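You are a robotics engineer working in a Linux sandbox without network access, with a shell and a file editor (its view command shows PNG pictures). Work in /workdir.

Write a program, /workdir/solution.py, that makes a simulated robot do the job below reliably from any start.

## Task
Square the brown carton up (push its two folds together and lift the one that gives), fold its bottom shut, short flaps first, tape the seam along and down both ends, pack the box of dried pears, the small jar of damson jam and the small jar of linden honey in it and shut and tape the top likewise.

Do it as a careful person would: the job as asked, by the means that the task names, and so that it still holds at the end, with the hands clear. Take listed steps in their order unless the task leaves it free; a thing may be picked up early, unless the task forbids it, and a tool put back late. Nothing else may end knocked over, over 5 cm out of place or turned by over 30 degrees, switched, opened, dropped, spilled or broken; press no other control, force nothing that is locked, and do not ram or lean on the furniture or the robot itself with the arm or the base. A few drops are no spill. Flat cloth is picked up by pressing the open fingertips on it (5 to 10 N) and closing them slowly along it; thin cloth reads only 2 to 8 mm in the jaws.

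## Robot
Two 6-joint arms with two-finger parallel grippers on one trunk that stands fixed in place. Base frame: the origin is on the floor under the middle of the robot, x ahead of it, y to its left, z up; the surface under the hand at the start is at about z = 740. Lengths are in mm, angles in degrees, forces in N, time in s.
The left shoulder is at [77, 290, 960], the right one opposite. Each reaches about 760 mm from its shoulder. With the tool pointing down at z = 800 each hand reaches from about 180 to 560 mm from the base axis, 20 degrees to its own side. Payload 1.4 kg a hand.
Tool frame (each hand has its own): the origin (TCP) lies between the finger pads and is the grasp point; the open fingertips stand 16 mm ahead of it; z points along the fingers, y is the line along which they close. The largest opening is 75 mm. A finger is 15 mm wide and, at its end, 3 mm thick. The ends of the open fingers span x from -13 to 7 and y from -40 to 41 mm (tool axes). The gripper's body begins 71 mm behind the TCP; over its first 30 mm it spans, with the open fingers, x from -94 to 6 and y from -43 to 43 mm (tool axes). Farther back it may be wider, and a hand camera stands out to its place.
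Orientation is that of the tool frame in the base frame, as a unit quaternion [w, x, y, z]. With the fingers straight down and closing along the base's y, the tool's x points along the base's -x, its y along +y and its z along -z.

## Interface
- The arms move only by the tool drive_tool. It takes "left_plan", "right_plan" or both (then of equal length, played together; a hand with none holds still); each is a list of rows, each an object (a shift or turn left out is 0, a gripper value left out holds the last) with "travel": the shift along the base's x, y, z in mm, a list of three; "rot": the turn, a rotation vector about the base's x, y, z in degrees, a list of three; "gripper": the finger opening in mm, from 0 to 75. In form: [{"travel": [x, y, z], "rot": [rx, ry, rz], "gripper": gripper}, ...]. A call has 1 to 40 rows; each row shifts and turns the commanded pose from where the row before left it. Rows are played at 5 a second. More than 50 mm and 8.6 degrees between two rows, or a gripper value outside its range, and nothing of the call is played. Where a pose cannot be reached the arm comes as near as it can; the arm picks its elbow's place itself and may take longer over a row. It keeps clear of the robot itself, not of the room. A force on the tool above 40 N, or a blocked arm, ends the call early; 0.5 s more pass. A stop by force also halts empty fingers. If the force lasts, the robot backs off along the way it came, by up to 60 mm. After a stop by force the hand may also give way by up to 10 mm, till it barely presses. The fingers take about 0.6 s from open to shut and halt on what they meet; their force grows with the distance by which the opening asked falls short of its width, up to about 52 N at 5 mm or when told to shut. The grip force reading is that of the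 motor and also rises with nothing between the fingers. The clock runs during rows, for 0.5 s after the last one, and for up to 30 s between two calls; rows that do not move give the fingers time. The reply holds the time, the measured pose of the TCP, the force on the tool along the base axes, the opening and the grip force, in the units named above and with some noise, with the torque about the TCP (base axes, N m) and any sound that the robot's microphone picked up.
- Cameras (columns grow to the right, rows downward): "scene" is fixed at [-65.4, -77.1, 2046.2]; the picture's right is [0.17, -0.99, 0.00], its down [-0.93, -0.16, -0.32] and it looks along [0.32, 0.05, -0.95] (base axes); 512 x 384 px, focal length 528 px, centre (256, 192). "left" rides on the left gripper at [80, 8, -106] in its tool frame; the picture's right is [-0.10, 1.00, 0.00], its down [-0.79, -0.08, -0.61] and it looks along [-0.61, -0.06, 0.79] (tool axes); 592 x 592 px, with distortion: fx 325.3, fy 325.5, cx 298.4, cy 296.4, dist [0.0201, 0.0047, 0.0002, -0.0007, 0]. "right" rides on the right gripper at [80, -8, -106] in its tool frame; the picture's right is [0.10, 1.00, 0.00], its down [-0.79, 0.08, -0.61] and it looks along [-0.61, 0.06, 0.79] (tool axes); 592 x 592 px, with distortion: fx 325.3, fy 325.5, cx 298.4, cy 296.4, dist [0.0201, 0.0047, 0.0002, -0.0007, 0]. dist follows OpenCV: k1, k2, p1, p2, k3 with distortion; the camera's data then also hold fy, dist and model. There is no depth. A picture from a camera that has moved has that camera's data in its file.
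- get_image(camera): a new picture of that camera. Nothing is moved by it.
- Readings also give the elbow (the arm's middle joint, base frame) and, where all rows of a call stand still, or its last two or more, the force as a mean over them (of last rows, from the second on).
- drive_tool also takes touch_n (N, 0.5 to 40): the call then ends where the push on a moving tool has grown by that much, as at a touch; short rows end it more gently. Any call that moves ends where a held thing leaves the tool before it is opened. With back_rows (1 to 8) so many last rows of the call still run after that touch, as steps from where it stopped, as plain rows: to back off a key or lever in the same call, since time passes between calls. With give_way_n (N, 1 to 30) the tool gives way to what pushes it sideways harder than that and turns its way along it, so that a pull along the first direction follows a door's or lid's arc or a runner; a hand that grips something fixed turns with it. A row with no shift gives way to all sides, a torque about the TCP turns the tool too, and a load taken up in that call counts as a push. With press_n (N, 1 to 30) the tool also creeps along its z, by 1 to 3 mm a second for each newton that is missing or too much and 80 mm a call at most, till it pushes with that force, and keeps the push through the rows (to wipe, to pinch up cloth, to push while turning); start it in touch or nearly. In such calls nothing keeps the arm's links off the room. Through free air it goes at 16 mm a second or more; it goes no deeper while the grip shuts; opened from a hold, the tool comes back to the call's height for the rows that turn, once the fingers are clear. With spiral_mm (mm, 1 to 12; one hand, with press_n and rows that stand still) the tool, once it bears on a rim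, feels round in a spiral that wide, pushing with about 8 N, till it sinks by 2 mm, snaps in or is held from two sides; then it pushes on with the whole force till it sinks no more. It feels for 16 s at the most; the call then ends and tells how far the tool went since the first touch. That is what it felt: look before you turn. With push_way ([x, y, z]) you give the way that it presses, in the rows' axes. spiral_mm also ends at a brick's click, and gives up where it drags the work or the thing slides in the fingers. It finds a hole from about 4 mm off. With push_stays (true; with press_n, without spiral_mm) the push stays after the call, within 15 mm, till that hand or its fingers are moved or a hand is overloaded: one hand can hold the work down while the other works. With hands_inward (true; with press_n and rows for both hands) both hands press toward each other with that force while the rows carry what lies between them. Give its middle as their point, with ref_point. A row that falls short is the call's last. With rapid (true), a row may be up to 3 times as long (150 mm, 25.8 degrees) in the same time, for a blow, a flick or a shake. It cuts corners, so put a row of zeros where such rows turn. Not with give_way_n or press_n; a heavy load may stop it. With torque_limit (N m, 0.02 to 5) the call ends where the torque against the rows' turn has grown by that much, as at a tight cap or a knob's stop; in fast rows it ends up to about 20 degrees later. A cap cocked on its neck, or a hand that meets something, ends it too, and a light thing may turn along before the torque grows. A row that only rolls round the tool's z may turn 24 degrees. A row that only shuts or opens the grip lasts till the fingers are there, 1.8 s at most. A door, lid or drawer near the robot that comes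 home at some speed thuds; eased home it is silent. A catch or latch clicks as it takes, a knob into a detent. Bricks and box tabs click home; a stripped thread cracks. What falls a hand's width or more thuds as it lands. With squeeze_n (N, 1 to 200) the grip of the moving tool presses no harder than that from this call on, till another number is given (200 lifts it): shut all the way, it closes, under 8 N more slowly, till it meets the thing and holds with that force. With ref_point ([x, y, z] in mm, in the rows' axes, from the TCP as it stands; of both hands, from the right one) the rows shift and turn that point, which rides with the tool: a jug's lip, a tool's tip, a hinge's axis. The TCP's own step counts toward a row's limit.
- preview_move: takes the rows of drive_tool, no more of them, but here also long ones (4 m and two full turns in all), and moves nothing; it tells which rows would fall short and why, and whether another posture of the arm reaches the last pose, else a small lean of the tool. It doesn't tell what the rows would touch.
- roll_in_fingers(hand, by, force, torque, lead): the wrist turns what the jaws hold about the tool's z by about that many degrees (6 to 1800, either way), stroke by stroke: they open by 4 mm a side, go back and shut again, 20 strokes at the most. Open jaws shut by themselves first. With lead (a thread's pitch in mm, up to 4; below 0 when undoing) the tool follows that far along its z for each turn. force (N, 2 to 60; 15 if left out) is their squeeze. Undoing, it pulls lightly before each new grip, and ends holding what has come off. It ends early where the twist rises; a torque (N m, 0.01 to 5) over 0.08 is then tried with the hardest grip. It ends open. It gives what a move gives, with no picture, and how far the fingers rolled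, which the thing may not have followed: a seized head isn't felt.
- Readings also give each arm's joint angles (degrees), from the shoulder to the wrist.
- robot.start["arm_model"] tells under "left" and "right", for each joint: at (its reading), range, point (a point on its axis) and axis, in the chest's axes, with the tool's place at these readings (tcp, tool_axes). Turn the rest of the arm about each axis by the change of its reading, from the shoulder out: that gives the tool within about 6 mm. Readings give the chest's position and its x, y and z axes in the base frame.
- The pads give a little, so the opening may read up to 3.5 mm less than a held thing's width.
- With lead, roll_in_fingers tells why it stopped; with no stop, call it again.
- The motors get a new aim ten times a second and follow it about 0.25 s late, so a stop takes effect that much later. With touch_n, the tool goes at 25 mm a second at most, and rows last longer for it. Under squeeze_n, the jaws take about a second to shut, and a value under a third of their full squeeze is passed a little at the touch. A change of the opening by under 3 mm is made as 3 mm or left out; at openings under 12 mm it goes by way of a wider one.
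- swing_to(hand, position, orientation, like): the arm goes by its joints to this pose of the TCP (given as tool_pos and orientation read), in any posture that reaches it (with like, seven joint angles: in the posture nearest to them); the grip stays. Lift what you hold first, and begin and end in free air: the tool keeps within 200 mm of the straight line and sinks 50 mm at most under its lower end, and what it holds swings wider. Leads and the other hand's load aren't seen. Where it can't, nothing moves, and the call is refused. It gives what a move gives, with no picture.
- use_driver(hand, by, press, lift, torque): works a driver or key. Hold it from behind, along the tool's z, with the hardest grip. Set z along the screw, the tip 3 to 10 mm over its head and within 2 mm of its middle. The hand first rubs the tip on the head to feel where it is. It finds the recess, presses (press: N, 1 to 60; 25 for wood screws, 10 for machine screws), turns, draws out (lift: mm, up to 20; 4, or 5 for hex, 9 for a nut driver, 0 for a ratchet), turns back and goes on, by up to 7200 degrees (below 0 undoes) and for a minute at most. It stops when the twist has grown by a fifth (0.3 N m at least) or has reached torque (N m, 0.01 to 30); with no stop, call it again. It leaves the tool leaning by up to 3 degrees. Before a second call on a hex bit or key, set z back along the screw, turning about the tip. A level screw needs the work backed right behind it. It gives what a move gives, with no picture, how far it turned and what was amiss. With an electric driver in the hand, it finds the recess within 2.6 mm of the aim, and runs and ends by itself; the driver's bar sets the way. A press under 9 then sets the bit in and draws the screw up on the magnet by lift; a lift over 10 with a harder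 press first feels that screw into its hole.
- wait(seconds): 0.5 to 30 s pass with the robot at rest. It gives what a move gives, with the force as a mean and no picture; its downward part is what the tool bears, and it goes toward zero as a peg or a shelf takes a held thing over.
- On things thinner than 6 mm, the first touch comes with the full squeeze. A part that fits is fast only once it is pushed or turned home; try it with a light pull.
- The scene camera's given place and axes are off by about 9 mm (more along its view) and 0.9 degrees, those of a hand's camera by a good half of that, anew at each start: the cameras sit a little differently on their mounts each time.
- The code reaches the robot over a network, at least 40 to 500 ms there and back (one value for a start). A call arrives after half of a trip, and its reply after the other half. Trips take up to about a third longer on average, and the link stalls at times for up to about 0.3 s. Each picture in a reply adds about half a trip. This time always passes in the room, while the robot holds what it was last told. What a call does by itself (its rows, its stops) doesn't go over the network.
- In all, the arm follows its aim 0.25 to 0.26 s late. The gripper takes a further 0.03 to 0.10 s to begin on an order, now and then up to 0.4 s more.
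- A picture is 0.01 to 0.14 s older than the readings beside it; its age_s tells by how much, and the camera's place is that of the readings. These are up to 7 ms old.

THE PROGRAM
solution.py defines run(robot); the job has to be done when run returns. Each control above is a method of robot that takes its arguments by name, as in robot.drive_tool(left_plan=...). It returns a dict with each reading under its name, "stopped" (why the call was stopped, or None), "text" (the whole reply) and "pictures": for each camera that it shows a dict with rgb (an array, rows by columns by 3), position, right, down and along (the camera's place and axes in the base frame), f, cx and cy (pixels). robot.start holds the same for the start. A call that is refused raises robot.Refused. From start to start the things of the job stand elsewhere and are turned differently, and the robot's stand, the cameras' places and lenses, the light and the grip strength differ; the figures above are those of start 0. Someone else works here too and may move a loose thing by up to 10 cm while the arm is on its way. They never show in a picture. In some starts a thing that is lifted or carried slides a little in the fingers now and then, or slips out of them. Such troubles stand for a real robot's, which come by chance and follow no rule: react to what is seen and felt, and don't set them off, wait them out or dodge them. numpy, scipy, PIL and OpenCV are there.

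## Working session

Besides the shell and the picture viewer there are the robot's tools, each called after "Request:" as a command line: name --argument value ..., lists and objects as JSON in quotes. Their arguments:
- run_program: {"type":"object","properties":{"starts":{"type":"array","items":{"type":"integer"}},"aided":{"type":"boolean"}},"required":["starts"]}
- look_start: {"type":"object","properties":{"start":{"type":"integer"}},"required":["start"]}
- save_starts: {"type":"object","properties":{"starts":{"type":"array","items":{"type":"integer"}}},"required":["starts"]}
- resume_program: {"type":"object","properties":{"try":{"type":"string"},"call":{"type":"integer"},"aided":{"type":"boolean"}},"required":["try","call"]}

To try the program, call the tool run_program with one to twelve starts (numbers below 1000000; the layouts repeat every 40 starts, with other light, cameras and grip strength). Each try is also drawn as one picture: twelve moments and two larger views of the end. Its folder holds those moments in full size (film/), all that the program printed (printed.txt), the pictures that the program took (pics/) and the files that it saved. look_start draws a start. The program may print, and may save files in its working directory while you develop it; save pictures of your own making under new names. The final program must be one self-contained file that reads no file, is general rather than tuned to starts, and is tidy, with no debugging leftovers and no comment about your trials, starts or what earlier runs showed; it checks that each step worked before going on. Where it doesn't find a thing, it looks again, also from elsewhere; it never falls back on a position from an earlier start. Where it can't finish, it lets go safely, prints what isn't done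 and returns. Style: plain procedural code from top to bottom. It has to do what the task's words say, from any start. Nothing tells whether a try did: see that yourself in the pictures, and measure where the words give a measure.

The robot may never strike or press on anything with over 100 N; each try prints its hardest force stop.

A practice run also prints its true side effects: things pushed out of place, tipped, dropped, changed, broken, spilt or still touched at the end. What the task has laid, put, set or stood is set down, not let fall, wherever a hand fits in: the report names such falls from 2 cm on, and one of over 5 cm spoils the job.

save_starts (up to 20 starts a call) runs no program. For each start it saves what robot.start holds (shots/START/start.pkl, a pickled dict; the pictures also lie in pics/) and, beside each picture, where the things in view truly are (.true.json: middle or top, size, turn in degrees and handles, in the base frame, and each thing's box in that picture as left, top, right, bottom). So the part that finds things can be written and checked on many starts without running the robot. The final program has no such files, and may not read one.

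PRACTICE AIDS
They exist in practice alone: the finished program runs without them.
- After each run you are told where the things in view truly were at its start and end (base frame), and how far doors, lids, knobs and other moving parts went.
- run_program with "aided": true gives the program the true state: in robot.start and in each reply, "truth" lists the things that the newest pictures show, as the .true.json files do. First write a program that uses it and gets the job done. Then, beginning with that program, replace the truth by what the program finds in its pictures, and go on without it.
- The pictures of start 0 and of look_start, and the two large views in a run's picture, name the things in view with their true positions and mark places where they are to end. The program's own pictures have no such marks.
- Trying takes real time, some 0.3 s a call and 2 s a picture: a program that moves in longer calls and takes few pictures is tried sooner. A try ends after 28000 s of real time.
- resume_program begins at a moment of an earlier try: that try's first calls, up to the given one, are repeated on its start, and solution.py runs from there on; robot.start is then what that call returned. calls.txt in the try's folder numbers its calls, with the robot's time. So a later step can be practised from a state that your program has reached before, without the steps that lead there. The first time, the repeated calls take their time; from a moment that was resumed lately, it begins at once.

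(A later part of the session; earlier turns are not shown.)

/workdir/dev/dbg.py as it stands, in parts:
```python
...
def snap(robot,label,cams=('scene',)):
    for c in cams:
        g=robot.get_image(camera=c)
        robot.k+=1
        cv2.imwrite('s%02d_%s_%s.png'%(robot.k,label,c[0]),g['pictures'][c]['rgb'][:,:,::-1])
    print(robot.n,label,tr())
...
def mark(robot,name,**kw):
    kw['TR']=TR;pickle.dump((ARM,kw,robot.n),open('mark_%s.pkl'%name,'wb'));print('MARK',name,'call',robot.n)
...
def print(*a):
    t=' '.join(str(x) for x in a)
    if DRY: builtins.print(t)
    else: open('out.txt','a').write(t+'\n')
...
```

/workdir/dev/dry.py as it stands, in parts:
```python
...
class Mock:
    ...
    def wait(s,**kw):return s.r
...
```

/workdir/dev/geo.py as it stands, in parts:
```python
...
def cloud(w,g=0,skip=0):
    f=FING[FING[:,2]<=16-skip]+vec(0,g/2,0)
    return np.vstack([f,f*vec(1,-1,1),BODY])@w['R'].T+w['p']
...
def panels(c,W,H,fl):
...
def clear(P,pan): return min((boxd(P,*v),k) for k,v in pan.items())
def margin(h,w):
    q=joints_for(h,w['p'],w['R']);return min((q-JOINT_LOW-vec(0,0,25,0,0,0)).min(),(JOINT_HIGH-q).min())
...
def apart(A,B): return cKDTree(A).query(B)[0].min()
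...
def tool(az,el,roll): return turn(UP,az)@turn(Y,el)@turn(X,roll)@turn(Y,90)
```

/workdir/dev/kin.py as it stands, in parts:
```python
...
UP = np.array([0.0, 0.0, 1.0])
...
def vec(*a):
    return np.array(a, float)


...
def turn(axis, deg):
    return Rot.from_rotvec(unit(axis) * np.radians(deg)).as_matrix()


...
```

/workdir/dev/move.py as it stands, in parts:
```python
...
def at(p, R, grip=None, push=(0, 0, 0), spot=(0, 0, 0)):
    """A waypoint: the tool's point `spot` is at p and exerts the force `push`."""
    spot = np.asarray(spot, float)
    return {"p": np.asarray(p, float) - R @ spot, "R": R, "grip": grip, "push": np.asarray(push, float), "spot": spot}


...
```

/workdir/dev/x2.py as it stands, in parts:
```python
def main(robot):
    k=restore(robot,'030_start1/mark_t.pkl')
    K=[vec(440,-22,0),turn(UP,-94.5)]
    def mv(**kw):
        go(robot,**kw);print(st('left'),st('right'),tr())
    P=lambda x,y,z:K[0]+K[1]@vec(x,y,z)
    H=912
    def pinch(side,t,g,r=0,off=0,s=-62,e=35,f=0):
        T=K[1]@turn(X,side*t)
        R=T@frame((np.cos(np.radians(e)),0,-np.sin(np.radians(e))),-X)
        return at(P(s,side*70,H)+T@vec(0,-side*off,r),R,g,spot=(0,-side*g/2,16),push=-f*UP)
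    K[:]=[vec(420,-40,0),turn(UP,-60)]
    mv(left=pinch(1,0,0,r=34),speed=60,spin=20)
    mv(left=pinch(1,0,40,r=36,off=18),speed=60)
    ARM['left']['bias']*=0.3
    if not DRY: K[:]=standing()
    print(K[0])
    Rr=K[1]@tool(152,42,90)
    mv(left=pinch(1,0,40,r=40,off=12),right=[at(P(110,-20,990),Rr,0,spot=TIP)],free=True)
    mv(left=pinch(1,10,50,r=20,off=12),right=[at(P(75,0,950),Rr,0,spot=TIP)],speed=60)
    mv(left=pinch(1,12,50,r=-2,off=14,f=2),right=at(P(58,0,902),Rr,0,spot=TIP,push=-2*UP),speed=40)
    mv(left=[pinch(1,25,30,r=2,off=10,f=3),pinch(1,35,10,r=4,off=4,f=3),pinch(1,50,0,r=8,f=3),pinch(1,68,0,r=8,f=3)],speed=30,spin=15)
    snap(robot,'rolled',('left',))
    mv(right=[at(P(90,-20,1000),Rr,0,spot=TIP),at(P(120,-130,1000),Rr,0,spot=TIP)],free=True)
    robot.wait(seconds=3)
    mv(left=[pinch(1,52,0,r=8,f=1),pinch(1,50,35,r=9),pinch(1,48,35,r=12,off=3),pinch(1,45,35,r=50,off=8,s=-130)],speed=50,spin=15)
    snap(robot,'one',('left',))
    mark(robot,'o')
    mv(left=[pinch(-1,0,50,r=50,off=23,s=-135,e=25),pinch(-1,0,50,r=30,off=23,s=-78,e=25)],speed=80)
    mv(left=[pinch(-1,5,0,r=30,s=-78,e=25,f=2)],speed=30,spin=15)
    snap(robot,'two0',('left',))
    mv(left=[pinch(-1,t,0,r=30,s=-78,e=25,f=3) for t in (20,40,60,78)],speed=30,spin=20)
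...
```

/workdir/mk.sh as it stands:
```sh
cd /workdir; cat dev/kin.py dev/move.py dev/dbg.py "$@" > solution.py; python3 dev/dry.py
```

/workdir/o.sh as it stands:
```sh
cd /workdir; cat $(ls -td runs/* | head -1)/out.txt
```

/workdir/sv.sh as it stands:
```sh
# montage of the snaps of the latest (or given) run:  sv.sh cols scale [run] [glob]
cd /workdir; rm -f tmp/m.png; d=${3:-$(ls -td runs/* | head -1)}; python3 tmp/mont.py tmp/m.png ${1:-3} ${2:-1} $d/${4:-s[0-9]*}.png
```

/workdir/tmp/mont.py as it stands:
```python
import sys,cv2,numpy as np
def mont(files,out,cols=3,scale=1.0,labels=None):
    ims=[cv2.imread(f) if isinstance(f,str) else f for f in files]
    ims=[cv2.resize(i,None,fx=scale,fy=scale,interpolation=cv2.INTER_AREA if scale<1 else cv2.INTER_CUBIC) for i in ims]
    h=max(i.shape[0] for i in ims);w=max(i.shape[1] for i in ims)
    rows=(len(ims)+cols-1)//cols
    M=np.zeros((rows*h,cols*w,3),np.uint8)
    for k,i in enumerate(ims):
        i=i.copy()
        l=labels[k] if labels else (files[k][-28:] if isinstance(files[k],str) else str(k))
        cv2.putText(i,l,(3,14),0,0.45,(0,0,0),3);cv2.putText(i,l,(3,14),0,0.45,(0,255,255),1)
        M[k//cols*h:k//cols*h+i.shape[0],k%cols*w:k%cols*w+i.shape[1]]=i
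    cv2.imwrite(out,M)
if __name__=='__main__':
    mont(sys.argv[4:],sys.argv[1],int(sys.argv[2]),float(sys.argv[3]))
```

Request:
resume_program --try "030_start1" --call 129 --aided true

```text
start 1: the program ran to its end; ended at 381 s after 6 calls; force stops 0; side effects: parcel back is still touched; parcel back bottom is still touched; picture: runs/031_start1/film.png
truly, at the start (base frame, mm): brown carton middle [446.0, -31.0, 742.0], turned -75.0 degrees; box of dried pears middle [648.0, 197.0, 770.0], turned -98.0 degrees; brown carton inside top [403.0, -43.0, 813.0], turned -75.0 degrees; small jar of damson jam middle [620.0, 29.0, 776.0], turned 70.0 degrees; small jar of linden honey middle [533.0, 219.0, 776.0], turned -125.0 degrees; brown carton front bottom flap middle [363.0, -54.0, 742.0], turned to 0.0 degrees (shut 90.0, open 0.0); brown carton left bottom flap middle [359.0, -24.0, 748.0], turned to 0.0 degrees (shut 90.0, open 0.0); brown carton back bottom flap middle [399.0, -189.0, 751.0], turned to 0.0 degrees (shut 90.0, open 0.0); brown carton left wall middle [438.0, -2.0, 748.0], turned to 2.0 degrees (shut 90.0, open 0.0); brown carton right bottom flap middle [411.0, -217.0, 744.0], turned to -0.0 degrees (shut 90.0, open 0.0); brown carton back wall middle [482.0, -167.0, 751.0], turned to 178.0 degrees (shut 90.0, open 0.0); brown carton right wall middle [490.0, -196.0, 744.0], turned to 2.0 degrees (shut 90.0, open 0.0); brown carton left top flap middle [518.0, 19.0, 748.0], turned to 0.0 degrees (shut 90.0, open 0.0); brown carton front top flap middle [529.0, -9.0, 742.0], turned to 0.0 degrees (shut 90.0, open 0.0); brown carton back top flap middle [566.0, -144.0, 751.0], turned to 0.0 degrees (shut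 90.0, open 0.0); brown carton right top flap middle [570.0, -174.0, 744.0], turned to -0.0 degrees (shut 90.0, open 0.0)
truly, at the end (base frame, mm): brown carton middle [394.0, -123.0, 849.0], turned -48.0 degrees; box of dried pears middle [648.0, 197.0, 770.0], turned -98.0 degrees; brown carton inside top [434.0, -89.0, 915.0], turned -48.0 degrees; small jar of damson jam middle [620.0, 29.0, 776.0], turned 70.0 degrees; small jar of linden honey middle [543.0, 214.0, 776.0], turned -122.0 degrees; brown carton right bottom flap middle [472.0, -140.0, 926.0], turned to 73.9 degrees (shut 90.0, open 0.0); brown carton back bottom flap middle [461.0, -55.0, 973.0], turned to 20.2 degrees (shut 90.0, open 0.0); brown carton right wall middle [510.0, -152.0, 873.0], turned to 92.7 degrees (shut 90.0, open 0.0); brown carton left bottom flap middle [389.0, -35.0, 913.0], turned to 98.1 degrees (shut 90.0, open 0.0); brown carton back wall middle [491.0, -29.0, 898.0], turned to 87.3 degrees (shut 90.0, open 0.0); brown carton left wall middle [375.0, 0.0, 873.0], turned to 92.7 degrees (shut 90.0, open 0.0); brown carton front bottom flap middle [372.0, -143.0, 930.0], turned to -1.3 degrees (shut 90.0, open 0.0); brown carton right top flap middle [531.0, -134.0, 796.0], turned to 0.0 degrees (shut 90.0, open 0.0); brown carton back top flap middle [512.0, -9.0, 816.0], turned to 0.3 degrees (shut 90.0, open 0.0); brown carton left top flap middle [394.0, 20.0, 796.0], turned to -4.3 degrees (shut 90.0, open 0.0); brown carton front top flap middle [421.0, -100.0, 771.0], turned to 11.5 degrees (shut 90.0, open 0.0)
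truly, parts that move: brown carton front bottom flap turns from 90 (shut) to 0 (open) degrees: 0 at the start, -1.4 to 0 on the way, -1.3 at the end; brown carton left bottom flap turns from 90 (shut) to 0 (open) degrees: 0 at the start, 0 to 98.1 on the way, 98.1 at the end; brown carton back bottom flap turns from 90 (shut) to 0 (open) degrees: 0 at the start, -1.4 to 20.2 on the way, 20.2 at the end; brown carton left wall turns from 90 (shut) to 0 (open) degrees: 2 at the start, 2 to 92.7 on the way, 92.7 at the end; brown carton right bottom flap turns from 90 (shut) to 0 (open) degrees: -0 at the start, -0 to 73.9 on the way, 73.9 at the end; brown carton back wall turns from 90 (shut) to 0 (open) degrees: 178 at the start, 87.3 to 178 on the way, 87.3 at the end; brown carton right wall turns from 90 (shut) to 0 (open) degrees: 2 at the start, 2 to 92.7 on the way, 92.7 at the end; brown carton left top flap turns from 90 (shut) to 0 (open) degrees: 0 at the start, -4.3 to 1.2 on the way, -4.3 at the end
```

```bash
cd /workdir && ./o.sh; ./sv.sh 4 0.7
```

```text
l p[465.  63. 968.] e[22.  3. 12.] F[-4.  0.  1.] g2 r p[ 474. -120. 1009.] e[ 71. -30.  17.] F[-4. -1. -2.] g0 C[381, -77, 861] y-60 t90 Kb4 fb-1 lb71 rb70 ft0 lt1 rt0 Kw91 lw88 rw88
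l p[461.  66. 959.] e[16.  5.  2.] F[-3.  1. -1.] g40 r p[ 474. -120. 1009.] e[ 71. -30.  17.] F[-5.  1. -2.] g0 C[379, -77, 861] y-61 t90 Kb1 fb-1 lb71 rb70 ft0 lt1 rt0 Kw90 lw89 rw89
[442.  -42.1   0. ]
   ! 132 right hand out of reach, approached as far as the arm can: row 3 (row 3: joint 4 at its end (1 is at the shoulder); short by 16.0 mm and 5.0 degrees)
l p[470.  68. 951.] e[ -3.   7. -10.] F[-4.  1. -1.] g40 r p[ 506. -148.  996.] e[28. 12. -5.] F[-6.  0. -2.] g0 C[379, -77, 861] y-61 t90 Kb1 fb-1 lb71 rb70 ft0 lt1 rt0 Kw90 lw89 rw89
   ! 133 right hand out of reach, approached as far as the arm can: row 1 (row 1: joint 4 at its end (1 is at the shoulder); short by 4.0 mm and 3.0 degrees)
l p[470.  68. 951.] e[-4.  7.  8.] F[-3.  1. -0.] g49 r p[ 506. -146.  998.] e[ 28. -27.  38.] F[-6.  0. -2.] g0 C[379, -77, 861] y-61 t90 Kb1 fb-1 lb71 rb70 ft0 lt1 rt0 Kw90 lw89 rw89
l p[475.  66. 919.] e[-0.  4. -2.] F[0. 0. 4.] g49 r p[ 499. -133.  926.] e[ 29. -29.  13.] F[ 5. -1.  1.] g0 C[380, -77, 861] y-61 t90 Kb1 fb-1 lb95 rb70 ft0 lt1 rt0 Kw90 lw89 rw89
   ! 135 stops so far: 1 | stopped in row 20 (left hand): the arm was blocked; the commanded pose is now the measured one
line 253 line 280 line 263 line 188 line 153 Trouble('a move was stopped: stopped in row 20 (left hand): the arm was blocked; the commanded pose is now the measured one')[ WARN:0@0.014] global loadsave.cpp:275 findDecoder imread_('runs/031_start1/s[0-9]*.png'): can't open/read file: check file path/integrity
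Traceback (most recent call last):
  File "/workdir/tmp/mont.py", line 15, in <module>
    mont(sys.argv[4:],sys.argv[1],int(sys.argv[2]),float(sys.argv[3]))
    ~~~~^^^^^^^^^^^^^^^^^^^^^^^^^^^^^^^^^^^^^^^^^^^^^^^^^^^^^^^^^^^^^^
  File "/workdir/tmp/mont.py", line 4, in mont
    ims=[cv2.resize(i,None,fx=scale,fy=scale,interpolation=cv2.INTER_AREA if scale<1 else cv2.INTER_CUBIC) for i in ims]
         ~~~~~~~~~~^^^^^^^^^^^^^^^^^^^^^^^^^^^^^^^^^^^^^^^^^^^^^^^^^^^^^^^^^^^^^^^^^^^^^^^^^^^^^^^^^^^^^^^
cv2.error: OpenCV(4.12.0) /io/opencv/modules/imgproc/src/resize.cpp:4208: error: (-215:Assertion failed) !ssize.empty() in function 'resize'
```

View /workdir/tmp/m.png

```text
The path /workdir/tmp/m.png does not exist. Please provide a valid path.
```

```bash
cd /workdir && tail -12 runs/030_start1/calls.txt | cut -c1-100; sed -i "s/    k=restore(robot,'030_start1\/mark_t.pkl')/    k=restore(robot,'030_start1\/mark_t.pkl');robot.n-=1/" dev/x2.py && ./mk.sh dev/x2.py
```

```text
121 343.5 s drive_tool
122 345.1 s drive_tool
123 350.1 s drive_tool
124 354.6 s drive_tool
125 356.3 s drive_tool
126 360.3 s drive_tool
127 360.8 s get_image
128 361.5 s get_image
129 366.9 s drive_tool
130 368.9 s drive_tool
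131 371.4 s drive_tool
132 373.6 s drive_tool
dry left [ 15. -28. 110. -67.  25. -68.] [ 46.  32. 151.  10. 109.  68.] t=32
dry right [ -7.  10.  54.  39.  42. -13.] [17. 43. 99. 84. 67. 32.] t=32
```

Request:
resume_program --try "030_start1" --call 128 --aided true

```text
start 1: the program ran to its end; ended at 366 s after 2 calls; force stops 0; side effects: none; picture: runs/032_start1/film.png
truly, at the start (base frame, mm): brown carton middle [446.0, -31.0, 742.0], turned -75.0 degrees; box of dried pears middle [648.0, 197.0, 770.0], turned -98.0 degrees; brown carton inside top [403.0, -43.0, 813.0], turned -75.0 degrees; small jar of damson jam middle [620.0, 29.0, 776.0], turned 70.0 degrees; small jar of linden honey middle [533.0, 219.0, 776.0], turned -125.0 degrees; brown carton front bottom flap middle [363.0, -54.0, 742.0], turned to 0.0 degrees (shut 90.0, open 0.0); brown carton left bottom flap middle [359.0, -24.0, 748.0], turned to 0.0 degrees (shut 90.0, open 0.0); brown carton back bottom flap middle [399.0, -189.0, 751.0], turned to 0.0 degrees (shut 90.0, open 0.0); brown carton left wall middle [438.0, -2.0, 748.0], turned to 2.0 degrees (shut 90.0, open 0.0); brown carton right bottom flap middle [411.0, -217.0, 744.0], turned to -0.0 degrees (shut 90.0, open 0.0); brown carton back wall middle [482.0, -167.0, 751.0], turned to 178.0 degrees (shut 90.0, open 0.0); brown carton right wall middle [490.0, -196.0, 744.0], turned to 2.0 degrees (shut 90.0, open 0.0); brown carton left top flap middle [518.0, 19.0, 748.0], turned to 0.0 degrees (shut 90.0, open 0.0); brown carton front top flap middle [529.0, -9.0, 742.0], turned to 0.0 degrees (shut 90.0, open 0.0); brown carton back top flap middle [566.0, -144.0, 751.0], turned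 to 0.0 degrees (shut 90.0, open 0.0); brown carton right top flap middle [570.0, -174.0, 744.0], turned to -0.0 degrees (shut 90.0, open 0.0)
truly, at the end (base frame, mm): brown carton middle [371.0, -79.0, 861.0], turned -57.0 degrees; box of dried pears middle [648.0, 197.0, 770.0], turned -98.0 degrees; brown carton inside top [431.0, -40.0, 906.0], turned -57.0 degrees; small jar of damson jam middle [620.0, 29.0, 776.0], turned 70.0 degrees; small jar of linden honey middle [543.0, 214.0, 776.0], turned -122.0 degrees; brown carton front bottom flap middle [370.0, -80.0, 948.0], turned to -1.3 degrees (shut 90.0, open 0.0); brown carton back bottom flap middle [495.0, -6.0, 948.0], turned to -0.3 degrees (shut 90.0, open 0.0); brown carton left bottom flap middle [394.0, 13.0, 919.0], turned to 72.1 degrees (shut 90.0, open 0.0); brown carton right bottom flap middle [472.0, -99.0, 920.0], turned to 70.7 degrees (shut 90.0, open 0.0); brown carton left wall middle [377.0, 42.0, 861.0], turned to 87.0 degrees (shut 90.0, open 0.0); brown carton back wall middle [495.0, -7.0, 861.0], turned to 93.0 degrees (shut 90.0, open 0.0); brown carton right wall middle [489.0, -128.0, 861.0], turned to 87.0 degrees (shut 90.0, open 0.0); brown carton left top flap middle [378.0, 42.0, 779.0], turned to 1.2 degrees (shut 90.0, open 0.0); brown carton front top flap middle [371.0, -79.0, 775.0], turned to 0.4 degrees (shut 90.0, open 0.0); brown carton right top flap middle [489.0, -128.0, 779.0], turned to 0.0 degrees (shut 90.0, open 0.0)
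truly, parts that move: brown carton front bottom flap turns from 90 (shut) to 0 (open) degrees: 0 at the start, -1.4 to 0 on the way, -1.3 at the end; brown carton left bottom flap turns from 90 (shut) to 0 (open) degrees: 0 at the start, 0 to 72.3 on the way, 72.1 at the end; brown carton back bottom flap turns from 90 (shut) to 0 (open) degrees: 0 at the start, -1.4 to 0.8 on the way, -0.3 at the end; brown carton left wall turns from 90 (shut) to 0 (open) degrees: 2 at the start, 2 to 87.7 on the way, 87 at the end; brown carton right bottom flap turns from 90 (shut) to 0 (open) degrees: -0 at the start, -0 to 71.1 on the way, 70.7 at the end; brown carton back wall turns from 90 (shut) to 0 (open) degrees: 178 at the start, 92.3 to 178 on the way, 93 at the end; brown carton right wall turns from 90 (shut) to 0 (open) degrees: 2 at the start, 2 to 87.7 on the way, 87 at the end; brown carton left top flap turns from 90 (shut) to 0 (open) degrees: 0 at the start, 0 to 1.2 on the way, 1.2 at the end
```

```bash
cd /workdir && ./o.sh; ./sv.sh 4 0.7 2>/dev/null
```

```text
l p[448.  63. 961.] e[5. 3. 6.] F[-4.  1. -1.] g3 r p[405. -88. 993.] e[2. 2. 0.] F[ 1.  1. -2.] g0 C[368, -77, 867] y-60 t85 Kb0 fb-1 lb72 rb71 ft0 lt1 rt0 Kw93 lw87 rw87
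l p[451.  62. 966.] e[6. 1. 8.] F[-4. -0. -0.] g40 r p[405. -88. 993.] e[2. 2. 0.] F[ 0.  1. -2.] g0 C[371, -79, 861] y-57 t90 Kb0 fb-1 lb72 rb70 ft0 lt1 rt0 Kw93 lw87 rw87
[431.4 -39.8   0. ]
line 253 line 277 line 263 line 181 Trouble('the right hand cannot reach [ 476. -155. 1001.] (joints [ 3. 53. 36. 93. 42. -3.])')
```

View /workdir/tmp/m.png

```text
The path /workdir/tmp/m.png does not exist. Please provide a valid path.
```

```bash
cd /workdir && sed -i "s/tool(152,42,90)/tool(146,38,90)/; s/P(110,-20,990)/P(90,0,975)/; s/P(90,-20,1000)/P(90,0,975)/; s/at(P(120,-130,1000),Rr,0,spot=TIP)/at(P(90,-20,1010),K[1]@tool(130,35,90),0,spot=TIP),at(P(100,-140,1020),K[1]@tool(100,45,45),0,spot=TIP)/" dev/x2.py && ./mk.sh dev/x2.py
```

```text
dry left [ 15. -28. 110. -67.  25. -68.] [ 46.  32. 151.  10. 109.  68.] t=32
dry right [  2. -22.  70.  37.  39.  13.] [ 17.  37. 121.  63.  67.  37.] t=32
```

Request:
resume_program --try "030_start1" --call 128 --aided true

```text
start 1: the program ran to its end; ended at 412 s after 20 calls; force stops 0; side effects: parcel back bottom is still touched; picture: runs/033_start1/film.png
truly, at the start (base frame, mm): brown carton middle [446.0, -31.0, 742.0], turned -75.0 degrees; box of dried pears middle [648.0, 197.0, 770.0], turned -98.0 degrees; brown carton inside top [403.0, -43.0, 813.0], turned -75.0 degrees; small jar of damson jam middle [620.0, 29.0, 776.0], turned 70.0 degrees; small jar of linden honey middle [533.0, 219.0, 776.0], turned -125.0 degrees; brown carton front bottom flap middle [363.0, -54.0, 742.0], turned to 0.0 degrees (shut 90.0, open 0.0); brown carton left bottom flap middle [359.0, -24.0, 748.0], turned to 0.0 degrees (shut 90.0, open 0.0); brown carton back bottom flap middle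 [399.0, -189.0, 751.0], turned to 0.0 degrees (shut 90.0, open 0.0); brown carton left wall middle [438.0, -2.0, 748.0], turned to 2.0 degrees (shut 90.0, open 0.0); brown carton right bottom flap middle [411.0, -217.0, 744.0], turned to -0.0 degrees (shut 90.0, open 0.0); brown carton back wall middle [482.0, -167.0, 751.0], turned to 178.0 degrees (shut 90.0, open 0.0); brown carton right wall middle [490.0, -196.0, 744.0], turned to 2.0 degrees (shut 90.0, open 0.0); brown carton left top flap middle [518.0, 19.0, 748.0], turned to 0.0 degrees (shut 90.0, open 0.0); brown carton front top flap middle [529.0, -9.0, 742.0], turned to 0.0 degrees (shut 90.0, open 0.0); brown carton back top flap middle [566.0, -144.0, 751.0], turned to 0.0 degrees (shut 90.0, open 0.0); brown carton right top flap middle [570.0, -174.0, 744.0], turned to -0.0 degrees (shut 90.0, open 0.0)
truly, at the end (base frame, mm): brown carton middle [243.0, -92.0, 859.0], turned -57.0 degrees; box of dried pears middle [648.0, 197.0, 770.0], turned -98.0 degrees; brown carton inside top [301.0, -53.0, 906.0], turned -57.0 degrees; small jar of damson jam middle [620.0, 29.0, 776.0], turned 70.0 degrees; small jar of linden honey middle [543.0, 214.0, 776.0], turned -122.0 degrees; brown carton left bottom flap middle [263.0, 2.0, 922.0], turned to 63.8 degrees (shut 90.0, open 0.0); brown carton back bottom flap middle [370.0, -16.0, 950.0], turned to -12.8 degrees (shut 90.0, open 0.0); brown carton left wall middle [250.0, 29.0, 858.0], turned to 87.0 degrees (shut 90.0, open 0.0); brown carton back wall middle [367.0, -21.0, 865.0], turned to 93.0 degrees (shut 90.0, open 0.0); brown carton right bottom flap middle [340.0, -113.0, 922.0], turned to 70.5 degrees (shut 90.0, open 0.0); brown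 carton front bottom flap middle [238.0, -92.0, 945.0], turned to -0.0 degrees (shut 90.0, open 0.0); brown carton right wall middle [360.0, -142.0, 865.0], turned to 87.0 degrees (shut 90.0, open 0.0); brown carton left top flap middle [255.0, 28.0, 776.0], turned to 1.1 degrees (shut 90.0, open 0.0); brown carton front top flap middle [248.0, -92.0, 772.0], turned to 1.3 degrees (shut 90.0, open 0.0); brown carton right top flap middle [363.0, -142.0, 782.0], turned to 1.2 degrees (shut 90.0, open 0.0)
truly, parts that move: brown carton front bottom flap turns from 90 (shut) to 0 (open) degrees: 0 at the start, -1.4 to 0 on the way, -0 at the end; brown carton left bottom flap turns from 90 (shut) to 0 (open) degrees: 0 at the start, 0 to 94.1 on the way, 63.8 at the end; brown carton back bottom flap turns from 90 (shut) to 0 (open) degrees: 0 at the start, -42.2 to 65.8 on the way, -12.8 at the end; brown carton left wall turns from 90 (shut) to 0 (open) degrees: 2 at the start, 2 to 90.1 on the way, 87 at the end; brown carton right bottom flap turns from 90 (shut) to 0 (open) degrees: -0 at the start, -0 to 108.1 on the way, 70.5 at the end; brown carton back wall turns from 90 (shut) to 0 (open) degrees: 178 at the start, 89.9 to 178 on the way, 93 at the end; brown carton right wall turns from 90 (shut) to 0 (open) degrees: 2 at the start, 2 to 90.1 on the way, 87 at the end; brown carton left top flap turns from 90 (shut) to 0 (open) degrees: 0 at the start, 0 to 1.2 on the way, 1.1 at the end
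```

```bash
cd /workdir && ./o.sh; ./sv.sh 4 0.7 2>/dev/null
```

```text
l p[449.  64. 960.] e[6. 4. 5.] F[-4.  1. -1.] g3 r p[405. -88. 993.] e[ 1.  2. -0.] F[ 1.  1. -2.] g0 C[370, -77, 867] y-59 t86 Kb0 fb-1 lb72 rb71 Kt1 ft0 rt0 Kw93 lw87 rw87
l p[450.  62. 967.] e[6. 1. 9.] F[-4. -0. -0.] g40 r p[405. -88. 993.] e[1. 2. 0.] F[-0.  2. -2.] g0 C[372, -81, 861] y-56 t90 Kb0 fb-1 lb72 rb70 Kt1 ft0 rt0 Kw93 lw87 rw87
[431.7 -40.7   0. ]
l p[456.  66. 961.] e[1. 0. 0.] F[-4.  1. -1.] g40 r p[ 482. -129.  980.] e[ 0. -1. -5.] F[-6.  1. -2.] g0 C[372, -81, 861] y-56 t90 Kb0 fb-1 lb72 rb70 Kt1 ft0 rt0 Kw93 lw87 rw87
l p[451.  65. 942.] e[-3. -0. -0.] F[ 4. -1.  1.] g50 r p[ 472. -116.  953.] e[-2. -1. -6.] F[ 6. -1.  0.] g0 C[372, -81, 861] y-56 t90 Kb0 fb-1 lb72 rb70 Kt1 ft0 rt0 Kw93 lw87 rw87
l p[458.  65. 923.] e[ 2. -1.  2.] F[1. 0. 3.] g49 r p[ 466. -102.  913.] e[ 2. -0.  1.] F[ 4. -1.  3.] g0 C[372, -81, 861] y-56 t90 Kb0 fb-1 lb94 rb100 Kt1 ft0 rt0 Kw92 lw87 rw87
l p[433.  56. 914.] e[-2.  4. -5.] F[ 0.  2. 11.] g3 r p[ 464. -100.  909.] e[-0.  2. -2.] F[ 2. -1.  3.] g0 C[370, -83, 863] y-54 t89 Kb65 fb-1 lb92 rb108 Kt0 ft0 rt0 Kw92 lw87 rw87
135 rolled C[370, -83, 863] y-54 t89 Kb65 fb-1 lb92 rb108 Kt0 ft0 lt1 rt0 Kw92 lw87 rw87
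l p[434.  55. 917.] e[-0.  4. -2.] F[ 2. -1.  3.] g3 r p[ 361. -203. 1044.] e[-2.  7. 12.] F[2. 1. 2.] g0 C[379, -88, 866] y-53 t88 Kb65 fb-1 lb91 rb88 Kt0 ft1 lt1 rt0 Kw91 lw88 rw88
l p[380.  95. 963.] e[-1. -3.  2.] F[ 2. -2. -1.] g35 r p[ 362. -207. 1040.] e[-2.  3.  9.] F[1. 0. 1.] g0 C[320, -43, 858] y-55 t74 Kb31 fb-1 lb85 rb86 Kt0 ft1 lt1 rt0 Kw91 lw88 rw88
139 one C[320, -43, 858] y-55 t74 Kb31 fb-1 lb85 rb86 Kt0 ft1 lt1 rt0 Kw91 lw88 rw88
MARK o call 139
l p[322.   0. 943.] e[ 2.  5. -6.] F[-2.  2. -1.] g50 r p[ 362. -207. 1040.] e[-2.  3.  9.] F[1. 0. 1.] g0 C[223, -151, 871] y-57 t89 Kb5 fb-1 lb79 rb85 Kt0 ft1 lt1 rt1 Kw92 lw87 rw87
l p[326.   6. 940.] e[ 2.  8. -9.] F[-3.  2.  1.] g3 r p[ 362. -207. 1040.] e[-2.  3.  9.] F[1. 0. 2.] g0 C[243, -144, 892] y-55 t99 Kb7 fb-1 lb75 rb78 Kt0 ft1 lt1 rt1 Kw91 lw88 rw88
142 two0 C[243, -144, 892] y-55 t99 Kb7 fb-1 lb75 rb78 Kt0 ft1 rt1 Kw91 lw88 rw88
l p[360.  23. 900.] e[  8.   6. -19.] F[-1.  0.  0.] g3 r p[ 362. -208. 1040.] e[-2.  2.  8.] F[1. 1. 2.] g0 C[266, -137, 928] y-58 t122 Kb-40 fb-1 lb72 rb70 Kt0 ft4 rt1 Kw90 lw89 rw89
145 two C[265, -138, 931] y-58 t122 Kb-42 fb-1 lb72 rb70 ft4 rt1 Kw89 lw90 rw90
l p[323.  66. 955.] e[3. 2. 5.] F[ 2. -2. -1.] g30 r p[ 362. -209. 1039.] e[-1.  1.  7.] F[2. 0. 1.] g0 C[244, -92, 859] y-57 t88 Kb-12 fb0 lb63 rb70 ft1 rt1 Kw93 lw87 rw87
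148 rel C[243, -92, 859] y-57 t88 Kb-12 fb0 lb63 rb70 ft1 lt1 rt1 Kw93 lw87 rw87
MARK b call 148
```

View /workdir/tmp/m.png

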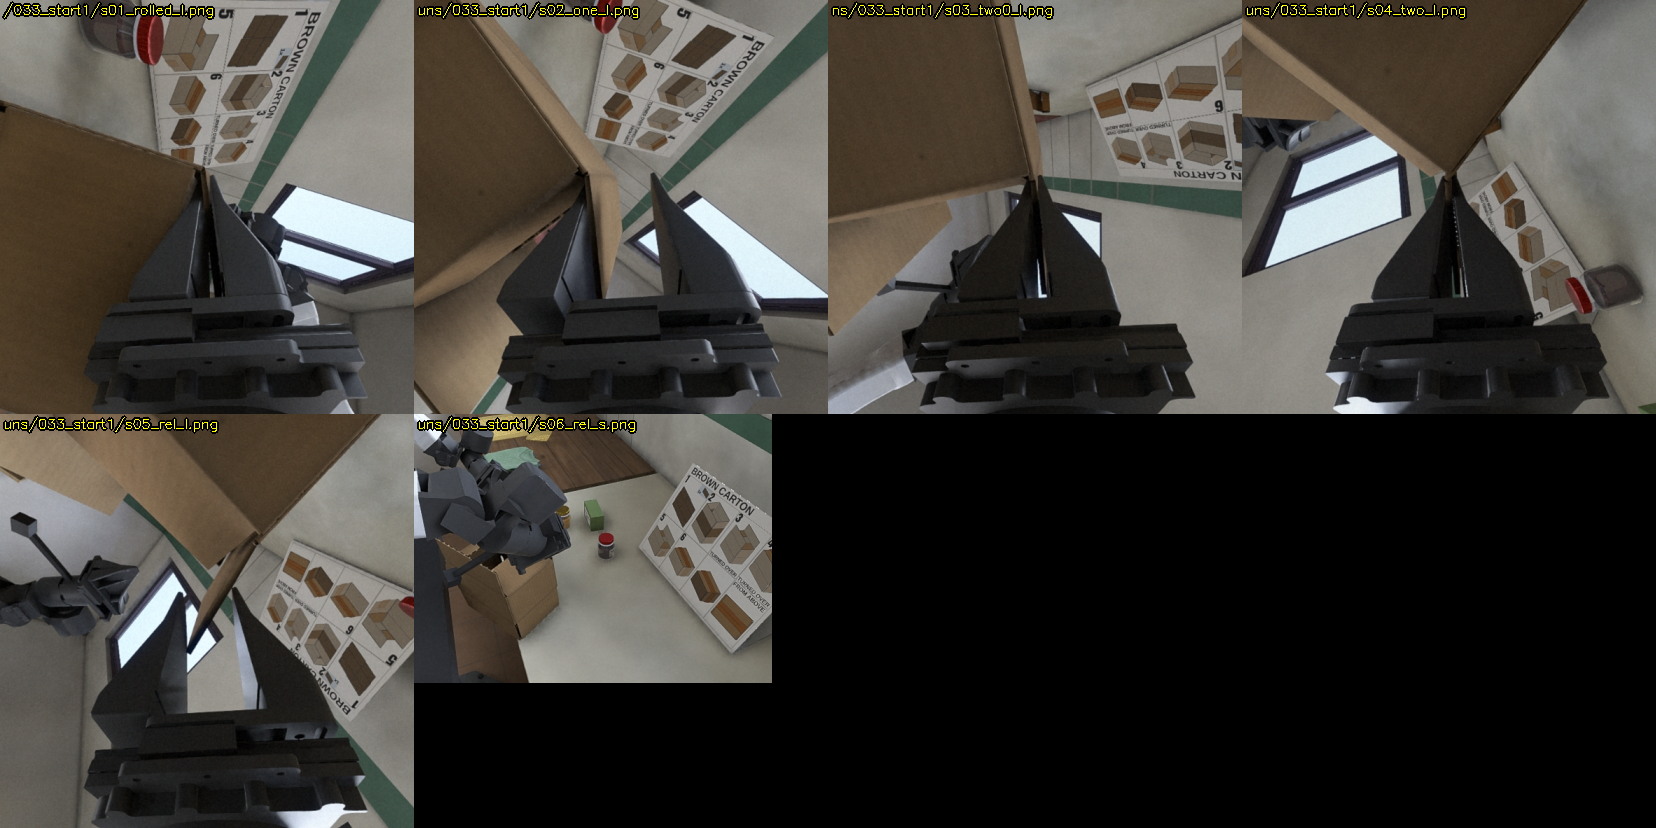

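```bash
cd /workdir && cat > tmp/t5.py <<'E'
exec(open('/workdir/dev/geo.py').read())
c=vec(430,-40,0);W=turn(UP,-57);H=912
P=lambda x,y,z:c+W@vec(x,y,z)
def pinch(side,t,g,r=0,off=0,s=-62,e=35,f=0):
    T=W@turn(X,side*t);R=T@tool(0,e,0)
    return at(P(s,side*70,H)+T@vec(0,-side*off,r),R,g,spot=(0,-side*g/2,16),push=-f*UP)
for e in(20,28,35):
  for t in(45,55,65):
    w=pinch(1,t,0,r=8,e=e,s=-65);A=cloud(w,3)
    print(e,t,[round(clear(A,{'n':panels(c,W,H,{'-n':a})['-n']})[0]) for a in(0,20,40,60,90)],round(margin('left',w)))
A=cloud(pinch(1,55,0,r=8,e=28,s=-65),3)
for s in(-30,-10,10):
  for az,el,roll in((100,40,0),(110,40,0),(110,50,0),(110,40,-90),(120,40,0)):
    o=[]
    for t in(0,30,60,90):
        w=at(P(s,-70,H)+W@turn(X,-t)@vec(0,-8,52),W@tool(az,el,roll),spot=TIP);B=cloud(w)
        o+=[(round(apart(A,B)),round(clear(B,{'n':panels(c,W,H,{'+n':55})['+n']})[0]),round(margin('right',w)))]
    print(s,az,el,roll,o)
E
python3 tmp/t5.py
```

```text
20 45 [23, 6, 2, 5, 24] 28
20 55 [16, 6, 2, -1, 15] 24
20 65 [12, 7, -2, -2, 3] 14
28 45 [15, -2, 0, 4, 23] 32
28 55 [10, -1, -1, 0, 12] 29
28 65 [6, 1, -2, -1, 3] 22
35 45 [9, 0, -2, 0, 21] 37
35 55 [-2, -2, -1, -1, 11] 33
35 65 [-2, -1, -1, -2, 0] 30
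-30 100 40 0 [(52, 87, 46), (42, 60, 51), (36, 37, 52), (24, 28, 51)]
-30 110 40 0 [(52, 87, 47), (42, 60, 52), (36, 36, 54), (25, 27, 52)]
-30 110 50 0 [(51, 86, 58), (41, 59, 59), (30, 35, 62), (19, 21, 65)]
-30 110 40 -90 [(51, 88, 22), (37, 60, 21), (24, 38, 20), (13, 39, 20)]
-30 120 40 0 [(52, 87, 50), (41, 60, 55), (37, 36, 57), (26, 26, 55)]
-10 100 40 0 [(69, 87, 46), (62, 60, 50), (53, 37, 52), (42, 28, 51)]
-10 110 40 0 [(69, 87, 48), (61, 60, 52), (56, 36, 54), (43, 27, 53)]
-10 110 50 0 [(68, 86, 58), (60, 59, 58), (47, 35, 62), (36, 21, 65)]
-10 110 40 -90 [(68, 88, 18), (55, 60, 18), (41, 38, 18), (26, 39, 18)]
-10 120 40 0 [(69, 87, 51), (61, 60, 55), (57, 36, 57), (44, 26, 56)]
10 100 40 0 [(87, 87, 46), (81, 60, 51), (71, 37, 52), (56, 28, 51)]
10 110 40 0 [(87, 87, 48), (81, 60, 53), (73, 36, 55), (61, 27, 53)]
10 110 50 0 [(86, 86, 57), (78, 59, 58), (65, 35, 61), (50, 21, 65)]
10 110 40 -90 [(85, 88, 15), (72, 60, 15), (57, 38, 15), (36, 39, 15)]
10 120 40 0 [(87, 87, 52), (81, 60, 56), (75, 36, 58), (63, 26, 57)]
```

```bash
cd /workdir && python3 - <<'E'
s=open('dev/x2.py').read()
a=s.index("    mv(right=[at(P(90,0,975),Rr,0,spot=TIP),at(P(90,-20,1010)")
s=s[:a]+'''    Rn=K[1]@tool(110,42,0)
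    def lng(side,R,t,r=52,f=0,s=-15,out=8):
        T=K[1]@turn(X,side*t);return at(P(s,side*70,H)+T@vec(0,side*out,r),R,0,spot=TIP,push=-f*side*T@Y)
    mv(right=[at(P(90,0,975),Rr,0,spot=TIP),at(P(80,-20,1010),K[1]@tool(130,35,70),0,spot=TIP),at(P(0,-115,1010),Rn,0,spot=TIP),lng(-1,Rn,0,out=30)],free=True)
    mv(left=pinch(1,38,0,r=8,f=6),speed=30,spin=15)
    mark(robot,'o',K=K)
    for t in (10,30,60,90):
        w=pinch(1,38,0,r=8,f=6);w['push']=w['push']-3*np.cos(np.radians(t))*K[1]@Y
        mv(right=lng(-1,Rn,t,f=4),left=w,speed=30)
    mv(right=lng(-1,Rn,90,f=8),left=pinch(1,38,0,r=8,f=0),speed=30)
    mv(left=[pinch(1,38,25,r=9,off=3),pinch(1,36,25,r=20,off=6),pinch(1,36,25,r=40,off=8,s=-130)],speed=50,spin=15)
    snap(robot,'one',('left',))
    Ln=K[1]@tool(-40,50,0)
    mv(left=[at(P(-90,80,985),Ln,0,spot=TIP),lng(1,Ln,20,s=-55,out=15)],free=True)
    mv(left=[lng(1,Ln,t,s=-55,f=4) for t in(50,70,90)],speed=40)
    robot.wait(seconds=6)
    snap(robot,'two',('left',))
    mv(left=[lng(1,Ln,70,s=-55),lng(1,Ln,45,s=-55,out=30)],right=[lng(-1,Rn,70),lng(-1,Rn,45,out=30)],speed=40)
    snap(robot,'rel',('left','scene'))
    mark(robot,'b',K=K)
'''
s=s.replace("s=-62,e=35","s=-68,e=24")
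open('dev/x2.py','w').write(s)
E
./mk.sh dev/x2.py
```

```text
dry left [ 19. -14.  59. -72.  50. -79.] [ 39.  37. 155.  79.  92. -12.] t=39
dry right [  4. -24.  70.  10.  39. -12.] [ 36.  37. 132.  63.  81.  33.] t=39
```

Request:
resume_program --try "030_start1" --call 128 --aided true

```text
start 1: the program ran to its end; ended at 377 s after 6 calls; force stops 0; side effects: parcel back is still touched; parcel back bottom is still touched; parcel right bottom is still touched; parcel left bottom is still touched; picture: runs/034_start1/film.png
truly, at the start (base frame, mm): brown carton middle [446.0, -31.0, 742.0], turned -75.0 degrees; box of dried pears middle [648.0, 197.0, 770.0], turned -98.0 degrees; brown carton inside top [403.0, -43.0, 813.0], turned -75.0 degrees; small jar of damson jam middle [620.0, 29.0, 776.0], turned 70.0 degrees; small jar of linden honey middle [533.0, 219.0, 776.0], turned -125.0 degrees; brown carton front bottom flap middle [363.0, -54.0, 742.0], turned to 0.0 degrees (shut 90.0, open 0.0); brown carton left bottom flap middle [359.0, -24.0, 748.0], turned to 0.0 degrees (shut 90.0, open 0.0); brown carton back bottom flap middle [399.0, -189.0, 751.0], turned to 0.0 degrees (shut 90.0, open 0.0); brown carton left wall middle [438.0, -2.0, 748.0], turned to 2.0 degrees (shut 90.0, open 0.0); brown carton right bottom flap middle [411.0, -217.0, 744.0], turned to -0.0 degrees (shut 90.0, open 0.0); brown carton back wall middle [482.0, -167.0, 751.0], turned to 178.0 degrees (shut 90.0, open 0.0); brown carton right wall middle [490.0, -196.0, 744.0], turned to 2.0 degrees (shut 90.0, open 0.0); brown carton left top flap middle [518.0, 19.0, 748.0], turned to 0.0 degrees (shut 90.0, open 0.0); brown carton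 front top flap middle [529.0, -9.0, 742.0], turned to 0.0 degrees (shut 90.0, open 0.0); brown carton back top flap middle [566.0, -144.0, 751.0], turned to 0.0 degrees (shut 90.0, open 0.0); brown carton right top flap middle [570.0, -174.0, 744.0], turned to -0.0 degrees (shut 90.0, open 0.0)
truly, at the end (base frame, mm): brown carton middle [372.0, -89.0, 865.0], turned -57.0 degrees; box of dried pears middle [648.0, 197.0, 770.0], turned -98.0 degrees; brown carton inside top [431.0, -48.0, 910.0], turned -57.0 degrees; small jar of damson jam middle [620.0, 29.0, 776.0], turned 70.0 degrees; brown carton right bottom flap middle [471.0, -106.0, 906.0], turned to 104.7 degrees (shut 90.0, open 0.0); brown carton right wall middle [489.0, -137.0, 870.0], turned to 87.2 degrees (shut 90.0, open 0.0); brown carton left bottom flap middle [395.0, 4.0, 908.0], turned to 91.5 degrees (shut 90.0, open 0.0); brown carton back bottom flap middle [467.0, -30.0, 933.0], turned to 62.3 degrees (shut 90.0, open 0.0); brown carton left wall middle [378.0, 33.0, 861.0], turned to 87.2 degrees (shut 90.0, open 0.0); brown carton front bottom flap middle [369.0, -86.0, 952.0], turned to -1.3 degrees (shut 90.0, open 0.0); brown carton back wall middle [495.0, -15.0, 865.0], turned to 92.8 degrees (shut 90.0, open 0.0); brown carton right top flap middle [491.0, -140.0, 787.0], turned to 0.0 degrees (shut 90.0, open 0.0); brown carton front top flap middle [374.0, -91.0, 779.0], turned to 1.5 degrees (shut 90.0, open 0.0); brown carton back top flap middle [497.0, -19.0, 779.0], turned to 0.4 degrees (shut 90.0, open 0.0); carton leaflet middle [840.0, -185.0, 873.0], turned -86.0 degrees
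truly, parts that move: brown carton front bottom flap turns from 90 (shut) to 0 (open) degrees: 0 at the start, -1.4 to 0 on the way, -1.3 at the end; brown carton left bottom flap turns from 90 (shut) to 0 (open) degrees: 0 at the start, 0 to 91.5 on the way, 91.5 at the end; brown carton back bottom flap turns from 90 (shut) to 0 (open) degrees: 0 at the start, -1.3 to 62.3 on the way, 62.3 at the end; brown carton left wall turns from 90 (shut) to 0 (open) degrees: 2 at the start, 2 to 87.3 on the way, 87.2 at the end; brown carton right bottom flap turns from 90 (shut) to 0 (open) degrees: -0 at the start, -0 to 104.7 on the way, 104.7 at the end; brown carton back wall turns from 90 (shut) to 0 (open) degrees: 178 at the start, 92.7 to 178 on the way, 92.8 at the end; brown carton right wall turns from 90 (shut) to 0 (open) degrees: 2 at the start, 2 to 87.3 on the way, 87.2 at the end; brown carton left top flap turns from 90 (shut) to 0 (open) degrees: 0 at the start, 0 to 0 on the way, 0 at the end
```

```bash
cd /workdir && ./o.sh; ./sv.sh 5 0.6 2>/dev/null
```

```text
l p[442.  72. 953.] e[3. 6. 1.] F[-0.  0.  1.] g3 r p[405. -87. 994.] e[1. 3. 1.] F[ 0.  0. -1.] g0 C[367, -81, 879] y-59 t88 Kb0 fb-1 lb72 rb71 Kt1 ft0 rt0 Kw92 lw87 rw87
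l p[447.  69. 962.] e[6. 1. 8.] F[-4. -0. -1.] g40 r p[405. -87. 994.] e[1. 3. 1.] F[ 0.  1. -2.] g0 C[375, -89, 861] y-58 t90 Kb0 fb-1 lb71 rb71 Kt1 ft0 rt0 Kw92 lw87 rw87
[436.1 -50.8   0. ]
l p[457.  62. 955.] e[-1.  1. -4.] F[-4.  2. -0.] g40 r p[ 491. -141.  976.] e[ 8. -1. -8.] F[-4.  0. -2.] g0 C[375, -89, 861] y-58 t90 Kb0 fb-1 lb71 rb71 Kt1 ft0 rt0 Kw92 lw87 rw87
l p[460.  60. 944.] e[ 1. -1.  4.] F[0. 0. 1.] g50 r p[ 469. -128.  958.] e[-6. -1. -2.] F[ 6. -1.  0.] g0 C[375, -89, 861] y-58 t90 Kb0 fb-1 lb71 rb71 Kt1 ft0 rt0 Kw92 lw87 rw87
l p[465.  61. 924.] e[ 5. -0.  5.] F[1. 0. 3.] g49 r p[ 461. -114.  913.] e[-5. -1.  1.] F[ 2. -1.  2.] g0 C[376, -88, 861] y-58 t90 Kb0 fb-1 lb89 rb99 Kt1 ft0 rt0 Kw92 lw87 rw87
   ! 134 stops so far: 1 | stopped in row 20 (left hand): the arm was blocked; the commanded pose is now the measured one
line 253 line 280 line 263 line 188 line 153 Trouble('a move was stopped: stopped in row 20 (left hand): the arm was blocked; the commanded pose is now the measured one')
```

View /workdir/tmp/m.png

```text
The path /workdir/tmp/m.png does not exist. Please provide a valid path.
```

```bash
cd /workdir && python3 - <<'E'
s=open('dev/x2.py').read()
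s=s.replace("pinch(1,50,0,r=8,f=3),pinch(1,68,0,r=8,f=3)","pinch(1,42,0,r=7,f=3)").replace("lng(1,Ln,20,s=-55,out=15)","lng(1,Ln,10,s=-55,out=20)").replace("P(-90,80,985)","P(-90,100,985)").replace("for t in(50,70,90)","for t in(30,50,70,90)")
open('dev/x2.py','w').write(s)
E
./mk.sh dev/x2.py
```

```text
dry left [ 17. -14.  52. -44.  50. -81.] [ 33.  41. 155.  84.  81. -12.] t=36
dry right [  4. -24.  70.  10.  39. -12.] [ 36.  37. 132.  63.  81.  33.] t=36
```

Request:
resume_program --try "030_start1" --call 128 --aided true

```text
start 1: the program ran to its end; ended at 416 s after 24 calls; force stops 0; side effects: none; picture: runs/035_start1/film.png
truly, at the start (base frame, mm): brown carton middle [446.0, -31.0, 742.0], turned -75.0 degrees; box of dried pears middle [648.0, 197.0, 770.0], turned -98.0 degrees; brown carton inside top [403.0, -43.0, 813.0], turned -75.0 degrees; small jar of damson jam middle [620.0, 29.0, 776.0], turned 70.0 degrees; small jar of linden honey middle [533.0, 219.0, 776.0], turned -125.0 degrees; brown carton front bottom flap middle [363.0, -54.0, 742.0], turned to 0.0 degrees (shut 90.0, open 0.0); brown carton left bottom flap middle [359.0, -24.0, 748.0], turned to 0.0 degrees (shut 90.0, open 0.0); brown carton back bottom flap middle [399.0, -189.0, 751.0], turned to 0.0 degrees (shut 90.0, open 0.0); brown carton left wall middle [438.0, -2.0, 748.0], turned to 2.0 degrees (shut 90.0, open 0.0); brown carton right bottom flap middle [411.0, -217.0, 744.0], turned to -0.0 degrees (shut 90.0, open 0.0); brown carton back wall middle [482.0, -167.0, 751.0], turned to 178.0 degrees (shut 90.0, open 0.0); brown carton right wall middle [490.0, -196.0, 744.0], turned to 2.0 degrees (shut 90.0, open 0.0);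 brown carton left top flap middle [518.0, 19.0, 748.0], turned to 0.0 degrees (shut 90.0, open 0.0); brown carton front top flap middle [529.0, -9.0, 742.0], turned to 0.0 degrees (shut 90.0, open 0.0); brown carton back top flap middle [566.0, -144.0, 751.0], turned to 0.0 degrees (shut 90.0, open 0.0); brown carton right top flap middle [570.0, -174.0, 744.0], turned to -0.0 degrees (shut 90.0, open 0.0)
truly, at the end (base frame, mm): brown carton middle [436.0, -89.0, 861.0], turned -62.0 degrees; box of dried pears middle [648.0, 197.0, 770.0], turned -98.0 degrees; brown carton inside top [499.0, -55.0, 906.0], turned -62.0 degrees; small jar of linden honey middle [543.0, 214.0, 776.0], turned -122.0 degrees; brown carton front bottom flap middle [436.0, -89.0, 948.0], turned to 1.1 degrees (shut 90.0, open 0.0); brown carton left bottom flap middle [467.0, 1.0, 918.0], turned to 74.4 degrees (shut 90.0, open 0.0); brown carton left wall middle [452.0, 32.0, 861.0], turned to 87.4 degrees (shut 90.0, open 0.0); brown carton back bottom flap middle [554.0, -32.0, 946.0], turned to 19.7 degrees (shut 90.0, open 0.0); brown carton back wall middle [565.0, -27.0, 861.0], turned to 92.6 degrees (shut 90.0, open 0.0); brown carton right bottom flap middle [533.0, -116.0, 910.0], turned to 87.7 degrees (shut 90.0, open 0.0); brown carton left top flap middle [453.0, 31.0, 779.0], turned to 1.1 degrees (shut 90.0, open 0.0); brown carton right wall middle [548.0, -148.0, 861.0], turned to 87.4 degrees (shut 90.0, open 0.0); brown carton front top flap middle [436.0, -89.0, 775.0], turned to 1.1 degrees (shut 90.0, open 0.0); brown carton right top flap middle [548.0, -148.0, 779.0], turned to -0.0 degrees (shut 90.0, open 0.0)
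truly, parts that move: brown carton front bottom flap turns from 90 (shut) to 0 (open) degrees: 0 at the start, -1.4 to 12.1 on the way, 1.1 at the end; brown carton left bottom flap turns from 90 (shut) to 0 (open) degrees: 0 at the start, 0 to 93.2 on the way, 74.4 at the end; brown carton back bottom flap turns from 90 (shut) to 0 (open) degrees: 0 at the start, -1.3 to 41 on the way, 19.7 at the end; brown carton left wall turns from 90 (shut) to 0 (open) degrees: 2 at the start, 2 to 87.5 on the way, 87.4 at the end; brown carton right bottom flap turns from 90 (shut) to 0 (open) degrees: -0 at the start, -0 to 99.2 on the way, 87.7 at the end; brown carton back wall turns from 90 (shut) to 0 (open) degrees: 178 at the start, 92.5 to 178 on the way, 92.6 at the end; brown carton right wall turns from 90 (shut) to 0 (open) degrees: 2 at the start, 2 to 87.5 on the way, 87.4 at the end; brown carton left top flap turns from 90 (shut) to 0 (open) degrees: 0 at the start, 0 to 1.2 on the way, 1.1 at the end
```

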